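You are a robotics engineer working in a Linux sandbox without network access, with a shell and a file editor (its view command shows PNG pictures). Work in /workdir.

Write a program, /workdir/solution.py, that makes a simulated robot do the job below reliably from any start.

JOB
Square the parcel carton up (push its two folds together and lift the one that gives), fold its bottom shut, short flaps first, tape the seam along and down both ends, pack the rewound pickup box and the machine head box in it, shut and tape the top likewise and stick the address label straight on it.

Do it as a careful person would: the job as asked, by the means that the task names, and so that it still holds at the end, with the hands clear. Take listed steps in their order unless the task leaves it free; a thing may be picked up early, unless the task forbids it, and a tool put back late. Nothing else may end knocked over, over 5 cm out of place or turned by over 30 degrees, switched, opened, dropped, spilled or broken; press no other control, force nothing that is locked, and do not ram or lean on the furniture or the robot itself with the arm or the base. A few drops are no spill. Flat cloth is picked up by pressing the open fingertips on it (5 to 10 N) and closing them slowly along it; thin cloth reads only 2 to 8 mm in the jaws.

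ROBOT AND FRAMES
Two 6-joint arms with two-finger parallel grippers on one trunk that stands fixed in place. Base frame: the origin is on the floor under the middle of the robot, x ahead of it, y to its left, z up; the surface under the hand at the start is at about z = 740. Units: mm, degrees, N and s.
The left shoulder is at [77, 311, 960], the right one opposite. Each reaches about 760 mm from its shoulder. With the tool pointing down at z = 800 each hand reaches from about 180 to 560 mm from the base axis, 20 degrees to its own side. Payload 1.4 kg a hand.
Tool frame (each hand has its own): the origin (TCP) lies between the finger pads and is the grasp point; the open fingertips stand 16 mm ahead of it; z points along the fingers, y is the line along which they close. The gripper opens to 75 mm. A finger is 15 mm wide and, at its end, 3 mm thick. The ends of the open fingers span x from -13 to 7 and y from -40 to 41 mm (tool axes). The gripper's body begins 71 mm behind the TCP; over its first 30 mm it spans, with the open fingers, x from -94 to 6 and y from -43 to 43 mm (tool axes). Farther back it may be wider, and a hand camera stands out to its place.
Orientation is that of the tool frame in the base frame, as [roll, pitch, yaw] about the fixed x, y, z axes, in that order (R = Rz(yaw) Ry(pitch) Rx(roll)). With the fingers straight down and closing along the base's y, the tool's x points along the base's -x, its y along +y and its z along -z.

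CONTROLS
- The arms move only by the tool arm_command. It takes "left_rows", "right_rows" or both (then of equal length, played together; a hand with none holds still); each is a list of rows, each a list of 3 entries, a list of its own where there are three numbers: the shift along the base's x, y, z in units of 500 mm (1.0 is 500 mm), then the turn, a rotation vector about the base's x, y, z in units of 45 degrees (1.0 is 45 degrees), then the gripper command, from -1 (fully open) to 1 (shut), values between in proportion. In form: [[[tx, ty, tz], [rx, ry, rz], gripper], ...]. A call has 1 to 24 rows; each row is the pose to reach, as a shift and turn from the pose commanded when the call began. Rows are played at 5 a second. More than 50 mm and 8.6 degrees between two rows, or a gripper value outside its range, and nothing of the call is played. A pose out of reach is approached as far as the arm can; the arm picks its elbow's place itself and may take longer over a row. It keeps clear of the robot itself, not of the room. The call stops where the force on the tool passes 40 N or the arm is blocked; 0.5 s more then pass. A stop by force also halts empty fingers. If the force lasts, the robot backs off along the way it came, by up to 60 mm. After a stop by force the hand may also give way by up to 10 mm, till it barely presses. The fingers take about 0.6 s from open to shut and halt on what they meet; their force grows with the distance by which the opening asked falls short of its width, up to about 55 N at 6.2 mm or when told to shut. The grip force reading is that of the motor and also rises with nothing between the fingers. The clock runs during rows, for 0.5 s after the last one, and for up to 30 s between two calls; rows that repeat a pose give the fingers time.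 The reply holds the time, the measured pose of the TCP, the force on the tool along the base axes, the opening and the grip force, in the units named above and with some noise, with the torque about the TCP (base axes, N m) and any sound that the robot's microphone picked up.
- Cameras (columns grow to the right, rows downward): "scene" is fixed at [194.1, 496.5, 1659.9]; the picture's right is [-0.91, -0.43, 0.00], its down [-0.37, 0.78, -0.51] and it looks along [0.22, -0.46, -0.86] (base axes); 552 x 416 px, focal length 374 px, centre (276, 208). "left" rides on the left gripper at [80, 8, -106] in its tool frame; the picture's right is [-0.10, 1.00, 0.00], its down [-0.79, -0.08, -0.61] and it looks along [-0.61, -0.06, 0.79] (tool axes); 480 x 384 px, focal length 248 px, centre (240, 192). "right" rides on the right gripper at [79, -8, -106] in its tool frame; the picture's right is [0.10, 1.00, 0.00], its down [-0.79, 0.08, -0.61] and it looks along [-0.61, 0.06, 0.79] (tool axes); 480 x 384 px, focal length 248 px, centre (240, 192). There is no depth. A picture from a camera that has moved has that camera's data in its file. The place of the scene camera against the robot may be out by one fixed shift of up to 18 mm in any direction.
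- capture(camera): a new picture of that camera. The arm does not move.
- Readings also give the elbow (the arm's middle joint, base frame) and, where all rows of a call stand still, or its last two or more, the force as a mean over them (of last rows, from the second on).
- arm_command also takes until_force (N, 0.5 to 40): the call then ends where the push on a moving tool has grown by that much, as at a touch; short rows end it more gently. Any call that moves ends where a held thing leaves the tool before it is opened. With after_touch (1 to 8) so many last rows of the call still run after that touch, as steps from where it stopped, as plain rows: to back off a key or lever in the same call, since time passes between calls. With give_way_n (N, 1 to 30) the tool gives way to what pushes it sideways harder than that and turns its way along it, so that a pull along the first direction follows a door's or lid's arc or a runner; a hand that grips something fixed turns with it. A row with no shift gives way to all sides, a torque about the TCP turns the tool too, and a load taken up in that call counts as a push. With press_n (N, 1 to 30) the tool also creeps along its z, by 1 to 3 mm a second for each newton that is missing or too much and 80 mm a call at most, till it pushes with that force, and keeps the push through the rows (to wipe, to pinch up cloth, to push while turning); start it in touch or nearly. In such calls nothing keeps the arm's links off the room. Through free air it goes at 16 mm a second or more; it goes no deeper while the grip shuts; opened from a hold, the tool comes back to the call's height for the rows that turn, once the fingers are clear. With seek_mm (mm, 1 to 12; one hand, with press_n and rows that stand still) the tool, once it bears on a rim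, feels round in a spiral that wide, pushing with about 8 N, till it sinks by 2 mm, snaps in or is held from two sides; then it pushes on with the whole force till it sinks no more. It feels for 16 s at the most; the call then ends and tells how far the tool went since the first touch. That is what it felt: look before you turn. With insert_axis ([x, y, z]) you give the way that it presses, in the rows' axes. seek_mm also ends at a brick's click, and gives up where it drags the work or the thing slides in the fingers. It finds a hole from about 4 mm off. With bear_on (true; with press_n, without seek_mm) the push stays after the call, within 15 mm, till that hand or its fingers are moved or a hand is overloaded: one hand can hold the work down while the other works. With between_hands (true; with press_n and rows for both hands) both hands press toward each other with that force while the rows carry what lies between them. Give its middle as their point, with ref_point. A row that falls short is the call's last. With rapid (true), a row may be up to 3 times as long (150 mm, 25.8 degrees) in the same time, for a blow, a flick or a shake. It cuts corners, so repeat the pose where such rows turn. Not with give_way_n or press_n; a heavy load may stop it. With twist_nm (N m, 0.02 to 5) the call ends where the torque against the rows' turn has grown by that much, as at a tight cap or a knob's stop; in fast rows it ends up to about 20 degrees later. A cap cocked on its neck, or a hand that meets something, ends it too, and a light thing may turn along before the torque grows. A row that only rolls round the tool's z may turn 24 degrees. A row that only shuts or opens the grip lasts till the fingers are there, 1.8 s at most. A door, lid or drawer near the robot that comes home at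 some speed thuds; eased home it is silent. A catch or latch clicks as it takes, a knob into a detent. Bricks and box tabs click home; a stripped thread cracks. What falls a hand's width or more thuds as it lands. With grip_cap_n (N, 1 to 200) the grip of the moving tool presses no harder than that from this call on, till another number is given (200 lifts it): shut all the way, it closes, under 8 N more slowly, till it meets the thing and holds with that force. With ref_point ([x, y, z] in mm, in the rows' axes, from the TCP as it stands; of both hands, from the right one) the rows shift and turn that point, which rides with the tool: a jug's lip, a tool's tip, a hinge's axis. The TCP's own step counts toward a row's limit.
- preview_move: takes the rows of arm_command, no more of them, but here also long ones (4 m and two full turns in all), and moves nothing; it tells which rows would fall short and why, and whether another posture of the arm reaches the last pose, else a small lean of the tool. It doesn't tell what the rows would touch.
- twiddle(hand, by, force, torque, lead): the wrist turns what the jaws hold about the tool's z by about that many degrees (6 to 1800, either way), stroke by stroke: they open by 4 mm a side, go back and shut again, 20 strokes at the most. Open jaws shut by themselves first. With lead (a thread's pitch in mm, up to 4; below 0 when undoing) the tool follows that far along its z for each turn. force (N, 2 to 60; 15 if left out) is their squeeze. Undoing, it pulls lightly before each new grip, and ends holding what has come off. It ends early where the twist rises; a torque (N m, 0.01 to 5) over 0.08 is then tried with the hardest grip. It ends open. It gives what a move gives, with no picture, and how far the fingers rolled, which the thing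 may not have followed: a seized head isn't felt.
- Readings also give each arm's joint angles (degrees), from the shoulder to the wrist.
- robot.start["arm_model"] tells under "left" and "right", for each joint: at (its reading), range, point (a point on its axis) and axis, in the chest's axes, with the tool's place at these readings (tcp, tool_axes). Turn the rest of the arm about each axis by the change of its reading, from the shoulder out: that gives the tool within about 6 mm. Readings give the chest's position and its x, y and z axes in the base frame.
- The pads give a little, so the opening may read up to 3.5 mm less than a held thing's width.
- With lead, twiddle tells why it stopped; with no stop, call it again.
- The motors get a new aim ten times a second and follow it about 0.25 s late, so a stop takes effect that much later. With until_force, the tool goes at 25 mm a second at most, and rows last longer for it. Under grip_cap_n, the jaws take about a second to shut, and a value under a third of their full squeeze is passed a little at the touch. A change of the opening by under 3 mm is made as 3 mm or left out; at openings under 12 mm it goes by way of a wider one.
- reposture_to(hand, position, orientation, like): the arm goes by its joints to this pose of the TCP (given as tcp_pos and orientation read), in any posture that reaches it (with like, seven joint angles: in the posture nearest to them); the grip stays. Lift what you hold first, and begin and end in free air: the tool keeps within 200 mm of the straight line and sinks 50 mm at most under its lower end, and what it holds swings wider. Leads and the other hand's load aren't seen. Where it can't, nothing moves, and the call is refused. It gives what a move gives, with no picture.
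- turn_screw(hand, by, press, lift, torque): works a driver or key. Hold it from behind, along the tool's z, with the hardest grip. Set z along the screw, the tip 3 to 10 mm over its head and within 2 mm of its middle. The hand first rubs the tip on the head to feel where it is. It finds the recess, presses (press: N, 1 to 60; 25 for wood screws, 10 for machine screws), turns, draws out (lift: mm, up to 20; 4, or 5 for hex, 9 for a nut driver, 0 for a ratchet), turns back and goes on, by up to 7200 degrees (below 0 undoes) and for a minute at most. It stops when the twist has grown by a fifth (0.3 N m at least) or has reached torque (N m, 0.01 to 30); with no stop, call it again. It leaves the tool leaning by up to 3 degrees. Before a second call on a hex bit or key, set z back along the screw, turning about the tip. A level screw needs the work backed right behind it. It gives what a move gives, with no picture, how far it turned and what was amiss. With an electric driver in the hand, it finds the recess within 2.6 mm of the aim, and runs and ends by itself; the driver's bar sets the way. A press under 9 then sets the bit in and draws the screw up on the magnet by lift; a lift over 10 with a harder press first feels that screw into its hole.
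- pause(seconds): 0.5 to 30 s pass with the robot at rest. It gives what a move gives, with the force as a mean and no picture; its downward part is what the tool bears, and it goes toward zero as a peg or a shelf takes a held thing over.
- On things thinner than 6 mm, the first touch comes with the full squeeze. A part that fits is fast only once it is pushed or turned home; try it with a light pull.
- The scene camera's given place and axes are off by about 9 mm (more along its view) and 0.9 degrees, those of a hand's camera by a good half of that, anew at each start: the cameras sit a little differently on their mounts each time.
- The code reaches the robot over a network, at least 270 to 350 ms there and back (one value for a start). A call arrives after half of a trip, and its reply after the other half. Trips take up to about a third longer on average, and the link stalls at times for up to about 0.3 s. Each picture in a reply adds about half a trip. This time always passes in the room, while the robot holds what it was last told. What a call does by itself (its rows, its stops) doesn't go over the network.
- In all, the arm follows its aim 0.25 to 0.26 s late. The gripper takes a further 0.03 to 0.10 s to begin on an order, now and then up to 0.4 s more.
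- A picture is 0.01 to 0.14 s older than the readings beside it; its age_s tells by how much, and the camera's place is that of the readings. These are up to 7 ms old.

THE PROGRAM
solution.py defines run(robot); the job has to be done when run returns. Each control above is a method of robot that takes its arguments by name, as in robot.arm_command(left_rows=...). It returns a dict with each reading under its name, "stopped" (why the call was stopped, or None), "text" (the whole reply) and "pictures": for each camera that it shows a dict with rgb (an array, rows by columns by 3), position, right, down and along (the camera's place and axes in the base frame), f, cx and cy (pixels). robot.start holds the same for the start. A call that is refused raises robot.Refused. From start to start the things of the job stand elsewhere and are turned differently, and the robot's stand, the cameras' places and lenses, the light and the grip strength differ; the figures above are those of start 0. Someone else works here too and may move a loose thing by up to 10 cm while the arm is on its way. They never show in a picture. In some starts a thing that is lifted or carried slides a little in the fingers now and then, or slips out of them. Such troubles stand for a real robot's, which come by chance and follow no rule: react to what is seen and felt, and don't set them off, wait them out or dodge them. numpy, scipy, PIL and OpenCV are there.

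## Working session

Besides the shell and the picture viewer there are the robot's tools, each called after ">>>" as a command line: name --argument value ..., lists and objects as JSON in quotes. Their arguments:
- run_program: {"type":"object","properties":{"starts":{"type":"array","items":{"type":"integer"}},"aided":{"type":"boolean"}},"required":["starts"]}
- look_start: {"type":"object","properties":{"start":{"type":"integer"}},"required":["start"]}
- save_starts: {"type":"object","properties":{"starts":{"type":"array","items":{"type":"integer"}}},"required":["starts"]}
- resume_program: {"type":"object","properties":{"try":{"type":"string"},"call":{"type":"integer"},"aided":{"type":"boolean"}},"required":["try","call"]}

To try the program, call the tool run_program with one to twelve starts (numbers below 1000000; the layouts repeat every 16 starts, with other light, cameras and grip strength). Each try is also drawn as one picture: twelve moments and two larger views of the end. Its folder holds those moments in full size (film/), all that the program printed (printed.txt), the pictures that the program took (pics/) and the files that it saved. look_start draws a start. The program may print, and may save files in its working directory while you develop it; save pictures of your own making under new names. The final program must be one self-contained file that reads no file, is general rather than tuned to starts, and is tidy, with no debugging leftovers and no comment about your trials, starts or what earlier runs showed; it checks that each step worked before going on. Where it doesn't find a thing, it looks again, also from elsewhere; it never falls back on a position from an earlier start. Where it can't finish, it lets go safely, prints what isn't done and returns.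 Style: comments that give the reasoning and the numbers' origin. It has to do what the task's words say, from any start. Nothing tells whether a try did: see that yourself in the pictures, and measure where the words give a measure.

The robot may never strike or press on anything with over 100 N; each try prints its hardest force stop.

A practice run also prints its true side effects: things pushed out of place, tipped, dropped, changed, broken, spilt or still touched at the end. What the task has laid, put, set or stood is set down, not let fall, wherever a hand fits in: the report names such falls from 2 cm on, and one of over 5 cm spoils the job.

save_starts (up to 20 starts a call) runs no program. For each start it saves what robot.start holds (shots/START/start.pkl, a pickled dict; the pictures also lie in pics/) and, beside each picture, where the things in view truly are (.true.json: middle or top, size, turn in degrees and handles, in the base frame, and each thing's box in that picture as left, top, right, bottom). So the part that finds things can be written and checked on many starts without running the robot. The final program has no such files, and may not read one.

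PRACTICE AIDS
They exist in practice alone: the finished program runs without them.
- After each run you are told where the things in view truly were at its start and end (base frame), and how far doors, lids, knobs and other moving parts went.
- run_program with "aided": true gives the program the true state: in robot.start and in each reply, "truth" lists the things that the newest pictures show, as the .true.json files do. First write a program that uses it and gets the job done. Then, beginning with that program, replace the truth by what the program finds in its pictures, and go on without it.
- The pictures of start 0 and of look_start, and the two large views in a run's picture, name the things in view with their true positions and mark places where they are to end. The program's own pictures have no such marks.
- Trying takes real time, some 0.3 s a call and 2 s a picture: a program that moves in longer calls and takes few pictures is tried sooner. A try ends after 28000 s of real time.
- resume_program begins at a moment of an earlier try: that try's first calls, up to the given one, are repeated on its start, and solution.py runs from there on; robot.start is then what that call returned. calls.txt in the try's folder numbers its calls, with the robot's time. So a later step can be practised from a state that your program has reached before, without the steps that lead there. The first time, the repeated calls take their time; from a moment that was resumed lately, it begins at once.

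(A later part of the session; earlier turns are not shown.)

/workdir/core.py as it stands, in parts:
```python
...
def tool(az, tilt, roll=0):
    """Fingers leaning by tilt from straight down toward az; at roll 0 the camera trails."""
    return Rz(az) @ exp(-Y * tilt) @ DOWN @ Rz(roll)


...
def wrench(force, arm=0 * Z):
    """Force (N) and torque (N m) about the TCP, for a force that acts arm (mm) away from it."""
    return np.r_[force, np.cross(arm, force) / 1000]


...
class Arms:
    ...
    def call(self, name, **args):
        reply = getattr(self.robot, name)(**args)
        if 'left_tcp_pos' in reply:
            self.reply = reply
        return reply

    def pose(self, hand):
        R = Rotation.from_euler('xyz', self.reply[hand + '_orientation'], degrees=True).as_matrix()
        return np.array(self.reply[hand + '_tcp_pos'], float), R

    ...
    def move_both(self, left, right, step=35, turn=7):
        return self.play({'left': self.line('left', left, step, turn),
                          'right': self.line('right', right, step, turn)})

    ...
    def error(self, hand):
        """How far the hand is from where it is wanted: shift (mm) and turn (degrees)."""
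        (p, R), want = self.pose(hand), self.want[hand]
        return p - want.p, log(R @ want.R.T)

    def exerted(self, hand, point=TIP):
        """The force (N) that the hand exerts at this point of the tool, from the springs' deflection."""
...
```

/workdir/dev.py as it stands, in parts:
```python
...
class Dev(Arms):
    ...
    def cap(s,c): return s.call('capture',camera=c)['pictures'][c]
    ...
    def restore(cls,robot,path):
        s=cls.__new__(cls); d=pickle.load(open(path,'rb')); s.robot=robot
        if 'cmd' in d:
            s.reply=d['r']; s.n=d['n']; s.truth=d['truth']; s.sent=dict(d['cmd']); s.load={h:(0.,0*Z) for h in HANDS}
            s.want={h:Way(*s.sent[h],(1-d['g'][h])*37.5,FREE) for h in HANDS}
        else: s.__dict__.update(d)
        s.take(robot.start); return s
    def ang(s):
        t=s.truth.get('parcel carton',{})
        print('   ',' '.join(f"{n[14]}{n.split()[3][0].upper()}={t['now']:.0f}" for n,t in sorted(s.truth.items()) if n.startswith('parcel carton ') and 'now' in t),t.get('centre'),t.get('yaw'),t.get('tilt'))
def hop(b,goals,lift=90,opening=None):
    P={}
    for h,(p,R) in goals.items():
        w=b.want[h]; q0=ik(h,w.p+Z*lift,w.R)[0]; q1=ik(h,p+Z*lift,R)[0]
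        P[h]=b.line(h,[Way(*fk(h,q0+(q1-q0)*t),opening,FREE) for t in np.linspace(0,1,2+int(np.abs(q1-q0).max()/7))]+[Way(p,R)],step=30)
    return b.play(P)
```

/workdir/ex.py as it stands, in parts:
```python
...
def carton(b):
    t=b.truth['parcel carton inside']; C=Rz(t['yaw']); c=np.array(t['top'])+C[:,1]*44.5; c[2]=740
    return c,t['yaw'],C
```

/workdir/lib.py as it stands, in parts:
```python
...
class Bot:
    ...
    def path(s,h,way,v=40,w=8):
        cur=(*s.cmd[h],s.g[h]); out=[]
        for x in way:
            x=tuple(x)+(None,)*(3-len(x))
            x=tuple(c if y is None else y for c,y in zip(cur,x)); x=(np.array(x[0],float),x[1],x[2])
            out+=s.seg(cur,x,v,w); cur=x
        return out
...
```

>>> run_program --starts '[3]' --aided true

```text
start 3: the program ran to its end; ended at 60 s after 23 calls; force stops 0; side effects: parcel left is still touched; picture: runs/023_start3/film.png
truly, at the start (base frame, mm): parcel carton middle [375.0, -42.0, 742.0], turned -99.0 degrees; rewound pickup box middle [441.0, 300.0, 772.0], turned 10.0 degrees; parcel carton inside top [331.0, -35.0, 818.0], turned -99.0 degrees; machine head box middle [458.0, 211.0, 769.0], turned 10.0 degrees; address label middle [602.0, 283.0, 827.0], turned -80.0 degrees; parcel carton front bottom flap middle [288.0, -28.0, 742.0], turned to 0.0 degrees (shut 90.0, open 0.0); parcel carton left bottom flap middle [297.0, 6.0, 748.0], turned to 0.0 degrees (shut 90.0, open 0.0); parcel carton left wall middle [381.0, -7.0, 748.0], turned to 2.0 degrees (shut 90.0, open 0.0); parcel carton back bottom flap middle [264.0, -176.0, 751.0], turned to 0.0 degrees (shut 90.0, open 0.0); parcel carton back wall middle [352.0, -190.0, 751.0], turned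 to 178.0 degrees (shut 90.0, open 0.0); parcel carton front top flap middle [463.0, -56.0, 742.0], turned to 0.0 degrees (shut 90.0, open 0.0); parcel carton left top flap middle [465.0, -20.0, 748.0], turned to 0.0 degrees (shut 90.0, open 0.0); parcel carton back top flap middle [439.0, -204.0, 751.0], turned to 0.0 degrees (shut 90.0, open 0.0); olive work board middle [536.0, 271.0, 746.0], turned -80.0 degrees; label feeder middle [628.0, 288.0, 789.0], turned -80.0 degrees; red tape gun middle [434.0, -450.0, 769.0], turned -22.0 degrees
truly, at the end (base frame, mm): parcel carton middle [375.0, -41.0, 742.0], turned -99.0 degrees; rewound pickup box middle [441.0, 300.0, 772.0], turned 10.0 degrees; parcel carton inside top [331.0, -34.0, 818.0], turned -99.0 degrees; machine head box middle [458.0, 211.0, 769.0], turned 10.0 degrees; address label middle [602.0, 283.0, 827.0], turned -80.0 degrees; parcel carton left wall middle [381.0, -7.0, 748.0], turned to 2.0 degrees (shut 90.0, open 0.0); parcel carton back top flap middle [440.0, -203.0, 751.0], turned to 0.5 degrees (shut 90.0, open 0.0); parcel carton left bottom flap middle [297.0, 7.0, 748.0], turned to 0.0 degrees (shut 90.0, open 0.0); parcel carton left top flap middle [465.0, -20.0, 748.0], turned to 0.0 degrees (shut 90.0, open 0.0); parcel carton back wall middle [352.0, -189.0, 751.0], turned to 178.0 degrees (shut 90.0, open 0.0); parcel carton front bottom flap middle [288.0, -27.0, 742.0], turned to 0.1 degrees (shut 90.0, open 0.0); parcel carton front top flap middle [463.0, -55.0, 742.0], turned to 0.1 degrees (shut 90.0, open 0.0); parcel carton back bottom flap middle [264.0, -176.0, 751.0], turned to 0.0 degrees (shut 90.0, open 0.0); red tape gun middle [434.0, -450.0, 769.0], turned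 -22.0 degrees; olive work board middle [536.0, 271.0, 746.0], turned -80.0 degrees; carton leaflet middle [738.0, -174.0, 873.0], turned -94.0 degrees
truly, parts that move: parcel carton front bottom flap turns from 90 (shut) to 0 (open) degrees: 0 at the start, 0 to 0.1 on the way, 0.1 at the end; parcel carton left bottom flap turns from 90 (shut) to 0 (open) degrees: 0 at the start, 0 to 0 on the way, 0 at the end; parcel carton left wall turns from 90 (shut) to 0 (open) degrees: 2 at the start, 2 to 2 on the way, 2 at the end; parcel carton back bottom flap turns from 90 (shut) to 0 (open) degrees: 0 at the start, 0 to 0 on the way, 0 at the end; parcel carton back wall turns from 90 (shut) to 0 (open) degrees: 178 at the start, 178 to 178 on the way, 178 at the end; parcel carton front top flap turns from 90 (shut) to 0 (open) degrees: 0 at the start, 0 to 0.1 on the way, 0.1 at the end; parcel carton left top flap turns from 90 (shut) to 0 (open) degrees: 0 at the start, 0 to 0 on the way, 0 at the end; parcel carton back top flap turns from 90 (shut) to 0 (open) degrees: 0 at the start, 0 to 0.6 on the way, 0.5 at the end
edge 0 [  2.8   0.9 -14.5] [-16.   -4.3  -1.5] [331.0, -35.0, 818.0]
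edge 8 [  2.8   1.5 -14.9] [-16.4 -10.9  -1.5] [331.0, -35.0, 818.0]
[-16.3 -11.   -1.4]
edge 40 [  2.6   5.7 -16.2] [-16.1 -39.7  -0.9] [331.0, -35.0, 818.0]
edge -30 [  2.   -3.3 -11.4] [-15.4  21.4  -2. ] [331.0, -35.0, 818.0]
edge open 0 [  2.8   0.8 -14.6] [-17.4  -2.1  -1.6] [331.0, -35.0, 818.0]
edge open 8 [  2.9   1.4 -15. ] [-17.4  -9.4  -1.5] [331.0, -35.0, 818.0]
[-17.3  -9.4  -1.5]
edge open 40 [  3.8   5.3 -18.8] [-18.1 -38.    1.5] [331.0, -34.0, 818.0]
edge open -30 [  3.3  -2.9 -14.6] [-18.2  21.8   0.7] [331.0, -34.0, 818.0]
fin open 0 [  1.5   4.1 -15.5] [-0.9 -2.7 12.3] [331.0, -34.0, 818.0]
fin open 8 [  1.9   5.9 -17.3] [ -0.1 -10.4  12.3] [331.0, -34.0, 818.0]
[ -0.1 -10.4  12.3]
fin open 40 [  3.3  13.2 -22.6] [  0.2 -37.2  11.2] [331.0, -34.0, 818.0]
fin open -30 [ -0.3  -4.2 -11. ] [ 0.  21.6 13.1] [331.0, -34.0, 818.0]
```

```bash
cd /workdir && cat > solution.py <<'E'
import sys; sys.path.insert(0,'/workdir')
from ex import *
def run(robot):
    b=Dev.restore(robot,'/workdir/runs/013_start3/state_end.pkl'); b.verbose=False
    b.move_both([Way(b.want['left'].p+V(0,30,60))],[Way(b.pose('right')[0]+V(0,-20,60))]); b.cap('scene'); b.ang()
    c,yaw,C=carton(b); a=C[:,0]; c0=c+Z*77+a*12
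    R={'left':tool(yaw+20,50,90),'right':tool(yaw+180-10,50,90)}; U={'left':-a,'right':a}
    def at(h,d=0,N=0,dz=0): return Way(c0+U[h]*(113+d)+Z*dz-R[h]@TIP,R[h],0,wrench(-N*U[h],R[h]@TIP))
    hop(b,{h:at(h,30)[:2] for h in U},opening=0)
    def both(*A,**k):
        b.move_both([at('left',*a) for a in A],[at('right',*a) for a in A],**k)
        print(A,[(b.exerted(h),b.error(h)[0]) for h in U]); b.ang()
    both((0,0),(0,4),step=6); b.cap('scene')
    for dz in(10,20,30,50): both((0,4,dz),step=5)
    b.cap('scene'); b.call('pause',seconds=3); b.ang()
E
```

```text
(no output)
```

>>> resume_program --try "013_start3" --call 46 --aided true

```text
start 3: the program ran to its end; ended at 108 s after 12 calls; force stops 0; side effects: parcel right is still touched; parcel left is still touched; picture: runs/024_start3/film.png
truly, at the start (base frame, mm): parcel carton middle [375.0, -42.0, 742.0], turned -99.0 degrees; rewound pickup box middle [441.0, 300.0, 772.0], turned 10.0 degrees; parcel carton inside top [331.0, -35.0, 818.0], turned -99.0 degrees; machine head box middle [458.0, 211.0, 769.0], turned 10.0 degrees; address label middle [602.0, 283.0, 827.0], turned -80.0 degrees; parcel carton front bottom flap middle [288.0, -28.0, 742.0], turned to 0.0 degrees (shut 90.0, open 0.0); parcel carton left bottom flap middle [297.0, 6.0, 748.0], turned to 0.0 degrees (shut 90.0, open 0.0); parcel carton left wall middle [381.0, -7.0, 748.0], turned to 2.0 degrees (shut 90.0, open 0.0); parcel carton back bottom flap middle [264.0, -176.0, 751.0], turned to 0.0 degrees (shut 90.0, open 0.0); parcel carton back wall middle [352.0, -190.0, 751.0], turned to 178.0 degrees (shut 90.0, open 0.0); parcel carton front top flap middle [463.0, -56.0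, 742.0], turned to 0.0 degrees (shut 90.0, open 0.0); parcel carton left top flap middle [465.0, -20.0, 748.0], turned to 0.0 degrees (shut 90.0, open 0.0); parcel carton back top flap middle [439.0, -204.0, 751.0], turned to 0.0 degrees (shut 90.0, open 0.0); olive work board middle [536.0, 271.0, 746.0], turned -80.0 degrees; label feeder middle [628.0, 288.0, 789.0], turned -80.0 degrees; red tape gun middle [434.0, -450.0, 769.0], turned -22.0 degrees
truly, at the end (base frame, mm): parcel carton middle [369.0, -98.0, 764.0], turned -99.0 degrees; rewound pickup box middle [441.0, 300.0, 772.0], turned 10.0 degrees; machine head box middle [458.0, 211.0, 769.0], turned 10.0 degrees; address label middle [602.0, 283.0, 827.0], turned -80.0 degrees; parcel carton right wall middle [350.0, -217.0, 861.0], turned to 70.2 degrees (shut 90.0, open 0.0); parcel carton left wall middle [384.0, 0.0, 818.0], turned to 70.2 degrees (shut 90.0, open 0.0); parcel carton right bottom flap middle [266.0, -203.0, 861.0], turned to 0.4 degrees (shut 90.0, open 0.0); parcel carton right top flap middle [434.0, -230.0, 861.0], turned to -0.0 degrees (shut 90.0, open 0.0); parcel carton left bottom flap middle [300.0, 13.0, 818.0], turned to -0.3 degrees (shut 90.0, open 0.0); parcel carton left top flap middle [468.0, -14.0, 818.0], turned to 0.0 degrees (shut 90.0, open 0.0); parcel carton back wall middle [365.0, -119.0, 916.0], turned to 109.8 degrees (shut 90.0, open 0.0); parcel carton back bottom flap middle [278.0, -105.0, 916.0], turned to -0.0 degrees (shut 90.0, open 0.0); parcel carton back top flap middle [453.0, -133.0, 916.0], turned to 0.0 degrees (shut 90.0, open 0.0); parcel carton front bottom flap middle [281.0, -84.0, 764.0], turned to 0.7 degrees (shut 90.0, open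 0.0); parcel carton front top flap middle [456.0, -112.0, 764.0], turned to 0.0 degrees (shut 90.0, open 0.0); red tape gun middle [434.0, -450.0, 769.0], turned -22.0 degrees
truly, parts that move: parcel carton front bottom flap turns from 90 (shut) to 0 (open) degrees: 0 at the start, 0 to 0.7 on the way, 0.7 at the end; parcel carton left bottom flap turns from 90 (shut) to 0 (open) degrees: 0 at the start, -0.3 to 0 on the way, -0.3 at the end; parcel carton left wall turns from 90 (shut) to 0 (open) degrees: 2 at the start, 2 to 87.4 on the way, 70.2 at the end; parcel carton back bottom flap turns from 90 (shut) to 0 (open) degrees: 0 at the start, 0 to 0 on the way, -0 at the end; parcel carton back wall turns from 90 (shut) to 0 (open) degrees: 178 at the start, 92.6 to 178 on the way, 109.8 at the end; parcel carton front top flap turns from 90 (shut) to 0 (open) degrees: 0 at the start, 0 to 0 on the way, 0 at the end; parcel carton left top flap turns from 90 (shut) to 0 (open) degrees: 0 at the start, 0 to 0 on the way, 0 at the end; parcel carton back top flap turns from 90 (shut) to 0 (open) degrees: 0 at the start, 0 to 0 on the way, 0 at the end
    bB=-0 bT=0 bW=100 fB=1 fT=0 lB=-0 lT=0 lW=80 rB=0 rT=-0 rW=80 [370.0, -100.0, 742.0] -98.0 0
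  UNREACHABLE left 44 48 [-29.   4. 134.   4. -35. 126.] -8.0
  UNREACHABLE left 0 7 [-30.  21. 141. -21. -35. 125.] -7.0
((0, 0), (0, 4)) [(array([-0.4, -3.5, -0.6]), array([-2.4, -2. ,  0.8])), (array([0.3, 3.9, 0.2]), array([ 0.4, -1. , -0.9]))]
    bB=-0 bT=0 bW=101 fB=1 fT=0 lB=-0 lT=0 lW=79 rB=0 rT=-0 rW=79 [370.0, -101.0, 742.0] -98.0 0
  UNREACHABLE left 0 2 [-34.  22. 138. -21. -32. 121.] -3.0
((0, 4, 10),) [(array([-1.8, -1.4,  1.4]), array([-3.3, -1.3, -3. ])), (array([-0.2,  2. ,  1.9]), array([-1.3,  0.7, -3.4]))]
    bB=-0 bT=0 bW=101 fB=1 fT=0 lB=-0 lT=0 lW=79 rB=0 rT=-0 rW=79 [369.0, -101.0, 745.0] -99.0 2
  UNREACHABLE left 0 2 [-34.  20. 138. -18. -32. 121.] -3.0
((0, 4, 20),) [(array([-1.5, -1.5,  0.8]), array([-3.3, -2.7, -1. ])), (array([-0.3,  1.5,  2.2]), array([-0.8,  1.3, -3.7]))]
    bB=-0 bT=0 bW=103 fB=1 fT=0 lB=-0 lT=0 lW=77 rB=0 rT=-0 rW=77 [369.0, -101.0, 750.0] -99.0 4
  UNREACHABLE left 0 2 [-34.  17. 138. -16. -32. 121.] -3.0
((0, 4, 30),) [(array([-1.6, -0.8,  0.7]), array([-4.1, -4.6,  0.3])), (array([-0.3,  1.2,  2.3]), array([-2.4,  2.1, -3.6]))]
    bB=-0 bT=0 bW=106 fB=1 fT=0 lB=-0 lT=0 lW=74 rB=0 rT=-0 rW=74 [368.0, -100.0, 755.0] -99.0 7
  UNREACHABLE left 0 4 [-34.  15. 137. -13. -32. 121.] -3.0
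((0, 4, 50),) [(array([-2. ,  0.1,  1.5]), array([-2.2, -5.5,  1.1])), (array([-0.7, -0.5,  3. ]), array([-1.8,  5.4, -2.2]))]
    bB=-0 bT=0 bW=110 fB=1 fT=0 lB=-0 lT=0 lW=70 rB=0 rT=-0 rW=70 [369.0, -99.0, 763.0] -99.0 11
    bB=-0 bT=0 bW=110 fB=1 fT=0 lB=-0 lT=0 lW=70 rB=0 rT=-0 rW=70 [369.0, -98.0, 764.0] -99.0 11
```

```bash
cd /workdir; ls; cat core.py
```

```text
__pycache__
core.py
dev.py
ex.py
kin.py
lib.py
pics
runs
shots
solution.py
start0
t.py
t2.py
t3.py
tab.py
tools.py
v
import itertools
from collections import namedtuple

import cv2
import numpy as np
from scipy.optimize import least_squares
from scipy.spatial.transform import Rotation


# ---------------------------------------------------------------- geometry

def V(*a):
    return np.array(a, float)


X, Y, Z = np.eye(3)
HANDS = ('left', 'right')
TABLE = 740.0


def unit(v):
    return np.asarray(v, float) / np.linalg.norm(v)


def sin(deg):
    return np.sin(np.radians(deg))


def cos(deg):
    return np.cos(np.radians(deg))


def exp(turn):
    """Rotation matrix of a rotation vector in degrees."""
    return Rotation.from_rotvec(np.radians(turn)).as_matrix()


def log(R):
    return np.degrees(Rotation.from_matrix(R).as_rotvec())


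def Rz(deg):
    return exp(Z * deg)


def heading(deg):
    return V(cos(deg), sin(deg), 0)


def azimuth(v):
    return np.degrees(np.arctan2(v[1], v[0]))


def wrap(deg, period=360):
    return (deg + period / 2) % period - period / 2


def frame(z, x):
    """Axes with this z, and x as near to the given one as can be."""
    z = unit(z)
    x = unit(x - z * (x @ z))
    return np.stack([x, np.cross(z, x), z], 1)


def blend(A, B, t):
    return exp(log(B @ A.T) * t) @ A


DOWN = frame(-Z, -X)


def tool(az, tilt, roll=0):
    """Fingers leaning by tilt from straight down toward az; at roll 0 the camera trails."""
    return Rz(az) @ exp(-Y * tilt) @ DOWN @ Rz(roll)


Box = namedtuple('Box', 'c R size')


def box_distance(P, box):
    d = np.abs((P - box.c) @ box.R) - np.asarray(box.size) / 2
    return np.linalg.norm(np.maximum(d, 0), axis=-1) + np.minimum(d.max(-1), 0)


# ---------------------------------------------------------------- the arms

# Link lengths and joint ranges as robot.start["arm_model"] gives them.
BASE = {'left': V(60, 300, 960), 'right': V(60, -300, 960)}
UPPER, FORE, WRIST, CRANK = 264.0, 252.2, 74.0, 13.76
HAND = V(44, 0, 166.3)
Q_MIN, Q_MAX = V(-140, -88, 2, -88, -88, -118), V(140, 118, 175, 88, 88, 118)
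# Each joint is a spring (N m/rad): torque reading over deflection.
STIFFNESS = V(80, 80, 80, 10, 10, 10)
TIP = V(0, 0, 16)


def ik(hand, p, R):
    """Joint angles, least margin to a limit (degrees) and points along the links; takes stacks."""
    W = p - R @ HAND - BASE[hand]
    a = np.arctan2(W[..., 1], W[..., 0])
    ca, sa = np.cos(a), np.sin(a)

    def in_plane(v):
        return ca * v[..., 0] + sa * v[..., 1], ca * v[..., 1] - sa * v[..., 0], v[..., 2]

    def point(r, z):
        return BASE[hand] + np.stack([(20 + r) * ca, (20 + r) * sa, z], -1)

    zx, zy, zz = in_plane(R[..., 2])
    xx, xy, xz = in_plane(R[..., 0])
    yaw, pitch = np.arcsin(np.clip(zy, -1, 1)), np.arctan2(-zz, zx)
    cp, sp = np.cos(pitch), np.sin(pitch)
    roll = np.arctan2(np.cos(yaw) * xy - np.sin(yaw) * (xx * cp - xz * sp), -xx * sp - xz * cp)
    r, z = np.hypot(W[..., 0], W[..., 1]) - 20 - WRIST * cp, W[..., 2] + WRIST * sp
    d = np.hypot(r, z)
    bend = np.arccos(np.clip((d * d - UPPER ** 2 - FORE ** 2) / (2 * UPPER * FORE), -1, 1))
    j2 = np.arctan2(r, z) - np.arctan2(FORE * np.sin(bend), UPPER + FORE * np.cos(bend))
    j3 = bend + np.radians(CRANK)
    q = np.degrees(np.stack([a, j2, j3, pitch + np.pi / 2 - j2 - j3, yaw, roll], -1))
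    margin = np.minimum(np.minimum(q - Q_MIN, Q_MAX - q).min(-1), (UPPER + FORE - d) / 2)
    elbow, wrist, last = point(UPPER * np.sin(j2), UPPER * np.cos(j2)), point(r, z), W + BASE[hand]
    motor = last + 55 * np.stack([sp * ca, sp * sa, cp], -1)
    links = np.stack([elbow, .67 * elbow + .33 * wrist, .33 * elbow + .67 * wrist, wrist, last, motor], -2)
    return q, margin, links


def fk(hand, q):
    a, j2, j3, j4, yaw, roll = q
    fore, pitch = j2 + j3 - CRANK, j2 + j3 + j4 - 90
    W = V(20 + UPPER * sin(j2) + FORE * sin(fore) + WRIST * cos(pitch), 0,
          UPPER * cos(j2) + FORE * cos(fore) - WRIST * sin(pitch))
    ahead, below = V(cos(pitch), 0, -sin(pitch)), V(-sin(pitch), 0, -cos(pitch))
    z, y = cos(yaw) * ahead + sin(yaw) * Y, cos(yaw) * Y - sin(yaw) * ahead
    x = cos(roll) * below + sin(roll) * y
    A = Rz(a)
    R = A @ np.stack([x, np.cross(z, x), z], 1)
    return BASE[hand] + A @ W + R @ HAND, R


def jacobian(hand, q):
    """Rows: the TCP's shift (m) and turn (rad) for one radian of each joint."""
    p, R = fk(hand, q)
    A, pitch = Rz(q[0]), q[1] + q[2] + q[3] - 90
    shoulder = BASE[hand] + 20 * A[:, 0]
    elbow = shoulder + A @ V(sin(q[1]), 0, cos(q[1])) * UPPER
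    last = p - R @ HAND
    wrist = last - A @ V(cos(pitch), 0, -sin(pitch)) * WRIST
    axes = np.array([Z, A[:, 1], A[:, 1], A[:, 1], A @ V(sin(pitch), 0, cos(pitch)), R[:, 2]])
    points = np.array([BASE[hand], shoulder, elbow, wrist, last, last])
    return np.vstack([np.cross(axes, p - points).T / 1000, axes.T])


def wrench(force, arm=0 * Z):
    """Force (N) and torque (N m) about the TCP, for a force that acts arm (mm) away from it."""
    return np.r_[force, np.cross(arm, force) / 1000]


def hand_points(hand, opening):
    """Balls (middles in tool axes, radii) that cover the fin-shaped fingers, body and camera."""
    balls = []
    for side in (-1, 1):
        for z, x0, x1, thick in [(15, -7, 6, 3), (0, -17, 7, 4), (-18, -32, 8, 7), (-38, -50, 10, 14),
                                 (-50, -68, 11, 18), (-60, -92, 12, 21), (-70, -92, 12, 21)]:
            for x in np.linspace(x0, x1, 2 + int((x1 - x0) / 30)):
                balls += [(x, side * opening / 2, z, 0), (x, side * (opening / 2 + thick), z, 0)]
    balls += [(x, y, z, 0) for x in (-90, -44, 6) for y in (-43, 0, 43) for z in (-71, -85)]
    balls += [(-44, 0, -105, 30), (-44, 0, -135, 30), (-72, 0, -95, 18), (10, 0, -110, 8),
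              (45, 0, -110, 8), (82, 8 if hand == 'left' else -8, -108, 18)]
    balls = np.array(balls, float)
    return balls[:, :3], balls[:, 3]


def arm_balls(hand, p, R, opening):
    """Balls that cover hand and arm at these poses, their radii, and the joint margin."""
    _, margin, links = ik(hand, p, R)
    P, radii = hand_points(hand, opening)
    P = p[..., None, :] + P @ np.swapaxes(R, -1, -2)
    return np.concatenate([P, links], -2), np.r_[radii, 45, 38, 38, 42, 35, 36], margin


# A wanted state of a hand: TCP, axes, opening (mm) and the wrench that it is to exert.
Way = namedtuple('Way', 'p R opening push', defaults=(None, None, None))
FREE = np.zeros(6)


class Arms:
    """Plays wanted poses on the robot. The joints are springs, so a push or a carried weight
    is made by commanding each joint beyond its wanted angle by torque / stiffness."""

    def __init__(self, robot):
        self.robot, self.reply = robot, robot.start
        self.load = {h: (0.0, 0 * Z) for h in HANDS}
        self.sent = {h: self.pose(h) for h in HANDS}
        self.want = {h: Way(*self.pose(h), 75, FREE) for h in HANDS}

    def call(self, name, **args):
        reply = getattr(self.robot, name)(**args)
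        if 'left_tcp_pos' in reply:
            self.reply = reply
        return reply

    def pose(self, hand):
        R = Rotation.from_euler('xyz', self.reply[hand + '_orientation'], degrees=True).as_matrix()
        return np.array(self.reply[hand + '_tcp_pos'], float), R

    def opening(self, hand):
        return self.reply[hand + '_opening']

    def weight(self, hand, R):
        newtons, middle = self.load[hand]
        return wrench(newtons * Z, R @ middle)

    def command(self, hand, way):
        q = ik(hand, way.p, way.R)[0]
        push = way.push + self.weight(hand, way.R)
        q = q + np.degrees(jacobian(hand, q).T @ push / STIFFNESS)
        return fk(hand, np.clip(q, Q_MIN + 1, Q_MAX - 1))

    def line(self, hand, ways, step=35, turn=7, start=None):
        """Rows along straight lines through these ways; what a way leaves out stays as it was."""
        rows, last = [], start or self.want[hand]
        for way in ways:
            way = Way(*(a if b is None else b for a, b in zip(last, way)))
            spin = log(way.R @ last.R.T)
            n = int(np.ceil(max(1, np.linalg.norm(way.p - last.p) / step, np.linalg.norm(spin) / turn,
                                np.linalg.norm(way.push[:3] - last.push[:3]) / 2.5)))
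            for t in np.arange(1, n + 1) / n:
                rows.append(Way(last.p + (way.p - last.p) * t, exp(spin * t) @ last.R, way.opening,
                                last.push + (way.push - last.push) * t))
            last = way
        return rows

    def play(self, paths, **options):
        """Plays rows for one hand or both together; returns why it was stopped, or None."""
        n = max(len(rows) for rows in paths.values())
        steps, last = [], dict(self.sent)
        for i in range(n):
            ways = {h: rows[min(i, len(rows) - 1)] for h, rows in paths.items()}
            poses = {h: self.command(h, way) for h, way in ways.items()}
            parts = int(np.ceil(max(max(1, np.linalg.norm(p - last[h][0]) / 48,
                                        np.linalg.norm(log(R @ last[h][1].T)) / 8.3)
                                    for h, (p, R) in poses.items())))
            for t in np.arange(1, parts + 1) / parts:
                steps.append({h: (last[h][0] + (p - last[h][0]) * t, blend(last[h][1], R, t), ways[h])
                              for h, (p, R) in poses.items()})
            last.update(poses)
        for i in range(0, len(steps), 24):
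            chunk = steps[i:i + 24]
            rows = {h + '_rows': [[((s[h][0] - self.sent[h][0]) / 500).tolist(),
                                   (log(s[h][1] @ self.sent[h][1].T) / 45).tolist(),
                                   float(np.clip(1 - s[h][2].opening / 37.5, -1, 1))] for s in chunk]
                    for h in paths}
            reply = self.call('arm_command', **rows, **options)
            for h in paths:
                self.sent[h], self.want[h] = chunk[-1][h][:2], chunk[-1][h][2]
            if reply['stopped'] or 'as far as the arm can' in reply['text']:
                self.recover(paths)
                return reply['stopped'] or 'out of reach'
        return None

    def recover(self, hands):
        """After a stop the commanded pose isn't told; the motors' torque shows where it lies."""
        self.call('pause', seconds=1)
        for h in hands:
            p, R = self.pose(h)
            q = ik(h, p, R)[0]
            felt = np.r_[self.reply.get(h + '_mean force', self.reply[h + '_contact_force']),
                         self.reply[h + '_torque']]
            self.sent[h] = fk(h, q - np.degrees(jacobian(h, q).T @ felt / STIFFNESS))
            self.want[h] = Way(p, R, self.want[h].opening, FREE)

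    def move(self, hand, *ways, step=35, turn=7, **options):
        return self.play({hand: self.line(hand, ways, step, turn)}, **options)

    def move_both(self, left, right, step=35, turn=7):
        return self.play({'left': self.line('left', left, step, turn),
                          'right': self.line('right', right, step, turn)})

    def shift(self, hand, by, **options):
        return self.move(hand, Way(self.want[hand].p + by), **options)

    def grip(self, hand, opening, **options):
        way = self.want[hand]._replace(opening=opening)
        return self.play({hand: [way] * 3}, **options)

    def error(self, hand):
        """How far the hand is from where it is wanted: shift (mm) and turn (degrees)."""
        (p, R), want = self.pose(hand), self.want[hand]
        return p - want.p, log(R @ want.R.T)

    def exerted(self, hand, point=TIP):
        """The force (N) that the hand exerts at this point of the tool, from the springs' deflection."""
        p, R = self.pose(hand)
        q = ik(hand, p, R)[0]
        J = jacobian(hand, q)
        torque = STIFFNESS * np.radians(ik(hand, *self.sent[hand])[0] - q) - J.T @ self.weight(hand, R)
        A = J.T @ np.array([wrench(e, R @ point) for e in np.eye(3)]).T
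        friction = V(.8, .8, .8, .15, .15, .15)
        return np.linalg.lstsq(A / friction[:, None], torque / friction, rcond=None)[0]
```

```bash
cd /workdir; cat dev.py; cat ex.py
```

```text
import pickle, core
from core import *
np.set_printoptions(precision=1, suppress=True, linewidth=200)
class Dev(Arms):
    n=0; verbose=True
    def __init__(s,robot):
        s.truth={}; super().__init__(robot); s.take(robot.start)
    def take(s,r):
        for t in r.get('truth',[]) or []: s.truth[t['name']]=t
    def call(s,name,**k):
        s.n+=1; r=super().call(name,**k); s.take(r)
        if name=='arm_command':
            x=[l for l in r['text'].split('\n') if not l.startswith(('left_','right_','chest','time','left joints','right joints'))]
            if x or r['stopped']: print(f'  #{s.n} NOTE',r['stopped'],str(x)[:260])
        return r
    def cap(s,c): return s.call('capture',camera=c)['pictures'][c]
    def play(s,paths,**k):
        for h,rows in paths.items():
            q,m,_=ik(h,np.array([w.p for w in rows]),np.array([w.R for w in rows]))
            if m.min()<0: print('  UNREACHABLE',h,m.argmin(),len(m),q[m.argmin()].round(),m.min().round())
        r=super().play(paths,**k)
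        if s.verbose:
            for h in paths: s.show(h)
        return r
    def show(s,h):
        p,R=s.pose(h); e,t=s.error(h)
        print(f"#{s.n} t{s.reply['time']:.0f} {h[0]}",p.round(),'e',e,t,'F',s.exerted(h),'op',s.opening(h),'m',ik(h,*s.sent[h])[1].round())
    def save(s,tag):
        d=dict(s.__dict__); d.pop('robot'); d['reply']={k:v for k,v in s.reply.items() if k!='pictures'}
        pickle.dump(d,open(f'state_{tag}.pkl','wb')); print('== saved',tag,'call',s.n)
    @classmethod
    def restore(cls,robot,path):
        s=cls.__new__(cls); d=pickle.load(open(path,'rb')); s.robot=robot
        if 'cmd' in d:
            s.reply=d['r']; s.n=d['n']; s.truth=d['truth']; s.sent=dict(d['cmd']); s.load={h:(0.,0*Z) for h in HANDS}
            s.want={h:Way(*s.sent[h],(1-d['g'][h])*37.5,FREE) for h in HANDS}
        else: s.__dict__.update(d)
        s.take(robot.start); return s
    def ang(s):
        t=s.truth.get('parcel carton',{})
        print('   ',' '.join(f"{n[14]}{n.split()[3][0].upper()}={t['now']:.0f}" for n,t in sorted(s.truth.items()) if n.startswith('parcel carton ') and 'now' in t),t.get('centre'),t.get('yaw'),t.get('tilt'))
def hop(b,goals,lift=90,opening=None):
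    P={}
    for h,(p,R) in goals.items():
        w=b.want[h]; q0=ik(h,w.p+Z*lift,w.R)[0]; q1=ik(h,p+Z*lift,R)[0]
        P[h]=b.line(h,[Way(*fk(h,q0+(q1-q0)*t),opening,FREE) for t in np.linspace(0,1,2+int(np.abs(q1-q0).max()/7))]+[Way(p,R)],step=30)
    return b.play(P)
from dev import *
def plan_squeeze(h,poses,u,w,lo,hi,opening=50,als=(15,25,35,45,55,65)):
    e1=V(0,0,1); e2=np.cross(u,e1); G=list(itertools.product(als,range(0,360,10),(1,-1))); R=[]
    for al,th,sg in G:
        e=e1*cos(th)+e2*sin(th); R.append(frame(-u*cos(al)+e*sin(al),sg*(e*cos(al)+u*sin(al))))
    R=np.array(R); p=u*w-R@TIP; P,r=hand_points(h,opening); Q=p[:,None]+P@np.swapaxes(R,1,2)
    d=box_distance(Q,Box((lo+hi)/2,np.eye(3),hi-lo))-r; free=d[:,P[:,2]<-30].min(1)>6
    c=np.array([x[0] for x in poses]); C=np.array([x[1] for x in poses])
    Q,r,m=arm_balls(h,np.einsum('tjk,gk->gtj',C,p)+c,C[None]@R[:,None],opening)
    sc=np.where(free,np.minimum(m.min(1),(Q[...,2]-r).min((1,2))-750),-99); i=sc.argmax()
    print(h,'squeeze',G[i],round(sc[i])); return p[i],R[i]
def quarter(b,c0,C0,c1,C1,axis,lo,hi,N=15):
    corners=np.array(list(itertools.product(*zip(lo,hi)))); poses=[]
    for t in np.linspace(0,1,19):
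        C=blend(C0,C1,t); c=c0+(c1-c0)*t; c[2]=740-(corners@C.T)[:,2].min()+min(20,300*t,300*(1-t)); poses.append((c,C))
    ul=np.eye(3)[axis]*np.sign(C0[1,axis]); w=hi[axis]+4
    U={'left':ul,'right':-ul}; G={h:plan_squeeze(h,poses[::3],U[h],w,lo,hi) for h in U}
    def at(h,P,d=0,N=N,dz=0):
        R=P[1]@G[h][1]; return Way(P[0]+P[1]@(G[h][0]+U[h]*d)+Z*dz,R,50,wrench(-N*P[1]@U[h],R@TIP))
    def both(f,**k): b.move_both(f('left'),f('right'),**k); b.cap('scene'); b.ang()
    hop(b,{h:at(h,poses[0],30)[:2] for h in U},opening=50)
    both(lambda h:[at(h,poses[0],0,0),at(h,poses[0])],step=6); b.save('bite')
    both(lambda h:[at(h,P) for P in poses[1:4]],step=10)
    if b.truth['parcel carton']['centre'][2]<760: return
    both(lambda h:[at(h,P) for P in poses[4:10]],step=10)
    both(lambda h:[at(h,P) for P in poses[10:]]+[at(h,poses[-1],dz=-5)],step=10)
    both(lambda h:[at(h,poses[-1],0,0,-3),at(h,poses[-1],30,0,-3)],step=8)
def carton(b):
    t=b.truth['parcel carton inside']; C=Rz(t['yaw']); c=np.array(t['top'])+C[:,1]*44.5; c[2]=740
    return c,t['yaw'],C
```

```bash
cd /workdir; cat solution.py; echo ------; cat runs/012_start3/solution.py; echo -----; cat runs/013_start3/solution.py; cat tools.py; ls v runs
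```

```text
import sys; sys.path.insert(0,'/workdir')
from ex import *
def run(robot):
    b=Dev.restore(robot,'/workdir/runs/013_start3/state_end.pkl'); b.verbose=False
    b.move_both([Way(b.want['left'].p+V(0,30,60))],[Way(b.pose('right')[0]+V(0,-20,60))]); b.cap('scene'); b.ang()
    c,yaw,C=carton(b); a=C[:,0]; c0=c+Z*77+a*12
    R={'left':tool(yaw+20,50,90),'right':tool(yaw+180-10,50,90)}; U={'left':-a,'right':a}
    def at(h,d=0,N=0,dz=0): return Way(c0+U[h]*(113+d)+Z*dz-R[h]@TIP,R[h],0,wrench(-N*U[h],R[h]@TIP))
    hop(b,{h:at(h,30)[:2] for h in U},opening=0)
    def both(*A,**k):
        b.move_both([at('left',*a) for a in A],[at('right',*a) for a in A],**k)
        print(A,[(b.exerted(h),b.error(h)[0]) for h in U]); b.ang()
    both((0,0),(0,4),step=6); b.cap('scene')
    for dz in(10,20,30,50): both((0,4,dz),step=5)
    b.cap('scene'); b.call('pause',seconds=3); b.ang()
------
import sys; sys.path.insert(0,'/workdir')
from lib import *
from kin import *
def run(robot):
    b=Bot(robot); Z=V(0,0,1); zt={}
    for hl,hr in [(0,8.5)]:
        c,yaw,C=carton(b); u=C[:,0]
        RL=tool(yaw+9,35,90); RR=tool(yaw+180,35,90)
        RL=max([tool(yaw+9,35,r) for r in(-90,90)],key=lambda R:ik('left',c-120*u+20*Z,R)[1])
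        b.both([(tip(c-122*u+50*Z,RL),RL,1),(tip(c-122*u+20*Z,RL),)],[(tip(c+275*u+50*Z,RR),RR,1),(tip(c+275*u+15*Z,RR),)],quiet=True)
        for h in('left','right'):
            r=b.rel(h,[0,0,-40],v=5,until_force=4,quiet=True); zt[h]=tipof(b.pose(h))[2]; b.rel(h,[0,0,1],quiet=True)
        Rw={'left':RL,'right':RR}; zw={'left':zt['left']+hl,'right':zt['right']+hr}
        def step(dl,dr,gain=.8,lift=None):
            way={}
            for h,d in(('left',dl),('right',-dr)):
                p,R=b.pose(h); pc,Rc=b.cmd[h]
                up=(zw[h]-tipof((p,R))[2])*gain
                if h=='left': up=np.clip((b.F(h)[2]-3)*.4,-2,4)
                if h=='right' and lift is not None: up=lift
                way[h]=b.path(h,[(pc+d*u+Z*up,exp(.6*rv(Rw[h]@R.T))@Rc)],v=4)
            keep={h:way[h][-1][:2] for h in way}
            r=b.play(way,quiet=True)
            if not r['stopped']: b.cmd.update(keep)
            return r
        def rep(k):
            print(k,b.F('left'),b.F('right'),np.round([tipof(b.pose(h))[2]-zt[h] for h in zt],1),b.truth['parcel carton left wall']['now'],b.truth['parcel carton back wall']['centre'][2],b.truth['parcel carton inside']['top'])
        step(0,0); step(6,6); step(6,4); step(3,3); b.cap('scene')
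        for k in range(8): step(7,7)
        rep(0); b.save('pushed')
        for k in range(12):
            r=step(0,1,lift=4); rep(k)
            if r['stopped'] or b.truth['parcel carton left wall']['now']>15: break
        b.cap('scene'); b.show('left'); b.show('right'); b.save('open')
-----
import sys; sys.path.insert(0,'/workdir')
from lib import *
from kin import *
def run(robot):
    b=Bot.load(robot,'/workdir/runs/012_start3/state_open.pkl'); Z=V(0,0,1)
    c,yaw,C=carton(b); u=C[:,0]
    act={h:b.pose(h) for h in('left','right')}; off={h:(b.cmd[h][0]-act[h][0],rv(b.cmd[h][1]@act[h][1].T)) for h in act}
    def arc(t,r=150): return u*r*np.cos(np.radians(t))+Z*r*np.sin(np.radians(t))
    def at(t):
        k=np.interp(t,[16,45,70],[1,.2,0.1]); r=np.interp(t,[50,80],[150,140])
        return {h:(act[h][0]+off[h][0]*k+((arc(t,r)-arc(16)) if h=='right' else 0),exp(off[h][1]*k)@act[h][1],1) for h in act}
    def goto(a,z):
        T=np.linspace(a,z,2+int(abs(z-a)/3))[1:]
        b.play({h:[at(t)[h] for t in T] for h in act}); b.ang()
    goto(16,40); goto(40,70); goto(70,92); b.cap('scene'); b.save('sq')
    p=b.cmd['right'][0]
    b.rel('right',u*70,v=8); b.ang()
    b.go('right',p,v=10); goto(92,110); b.cap('scene')
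    p=b.cmd['right'][0]
    b.rel('right',u*100,v=8); b.ang()
    b.go('right',p,v=10); goto(110,130); b.cap('scene')
    b.rel('right',u*120+Z*20,v=8); b.cap('scene'); b.ang()
    b.call('pause',seconds=10); b.ang(); b.save('end')
import numpy as np, cv2, json
from PIL import Image
def load(path):
    j=json.load(open(path[:-4]+'.json'))
    j['rgb']=np.array(Image.open(path).convert('RGB'))
    return j
def proj(c,P):
    P=np.asarray(P,float); d=P-np.array(c['position'])
    z=d@np.array(c['along'])
    return np.stack([c['cx']+c['f']*(d@np.array(c['right']))/z, c['cy']+c['f']*(d@np.array(c['down']))/z],-1)
def crop(path,box,s,out):
    im=Image.open(path).convert('RGB').crop(box)
    im=im.resize((int(im.width*s),int(im.height*s)),Image.LANCZOS); im.save(out); return im
def montage(paths,cols,out,s=1.0):
    ims=[Image.open(p).convert('RGB') if isinstance(p,str) else p for p in paths]
    ims=[i.resize((int(i.width*s),int(i.height*s)),Image.LANCZOS) for i in ims]
    w=max(i.width for i in ims);h=max(i.height for i in ims)
    rows=(len(ims)+cols-1)//cols
    W=Image.new('RGB',(w*cols,h*rows))
    for k,i in enumerate(ims): W.paste(i,((k%cols)*w,(k//cols)*h))
    W.save(out)
import glob,sys
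def pics(run,skip=3):
    return sorted(glob.glob(f'/workdir/runs/{run:03d}_*/pics/*.png'))[skip:]
def sheet(run,sel=None,cols=3,s=1.0,skip=3,out='v/a.png'):
    from PIL import ImageDraw
    f=pics(run,skip)
    if sel is not None: f=[f[i] for i in sel] if not isinstance(sel,slice) else f[sel]
    ims=[]
    for p in f:
        im=Image.open(p).convert('RGB'); ImageDraw.Draw(im).text((3,3),p.split('/')[-1][:-4],fill=(255,255,0)); ims.append(im)
    montage(ims,cols,out,s); print(len(pics(run,skip)),'pics')
def rect(c,o,ex,ey,xr,yr,s=3,grid=20):
    """rectified view of the plane o+x*ex+y*ey (y up)"""
    xs=np.arange(xr[0],xr[1],1/s); ys=np.arange(yr[1],yr[0],-1/s)
    P=np.array(o,float)+xs[None,:,None]*np.array(ex,float)+ys[:,None,None]*np.array(ey,float)
    uv=proj(c,P).astype(np.float32)
    im=cv2.remap(np.ascontiguousarray(c['rgb']),uv[...,0]-.5,uv[...,1]-.5,cv2.INTER_CUBIC)
    if grid:
        o2=im.copy()
        for x in range(int(np.ceil(xr[0]/grid))*grid,int(xr[1]),grid):
            k=int((x-xr[0])*s); cv2.line(o2,(k,0),(k,im.shape[0]),(0,255,255),1)
        for y in range(int(np.ceil(yr[0]/grid))*grid,int(yr[1]),grid):
            k=int((yr[1]-y)*s); cv2.line(o2,(0,k),(im.shape[1],k),(0,255,255),1)
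        im=cv2.addWeighted(im,.7,o2,.3,0)
        for x in range(int(np.ceil(xr[0]/grid))*grid,int(xr[1]),grid): cv2.putText(im,str(x),(int((x-xr[0])*s)+2,12),0,.4,(255,255,0))
        for y in range(int(np.ceil(yr[0]/grid))*grid,int(yr[1]),grid): cv2.putText(im,str(y),(2,int((yr[1]-y)*s)-2),0,.4,(255,255,0))
    return Image.fromarray(im)
runs:
002_start3
003_start3
004_start3
005_start3
006_start3
007_start3
008_start3
009_start3
010_start3
011_start3
012_start3
013_start3
014_start3
015_start3
016_start3
017_start3
018_start3
019_start3
020_start3
021_start3
022_start3
023_start3
024_start3

v:
a.png
b.png
c.png
```

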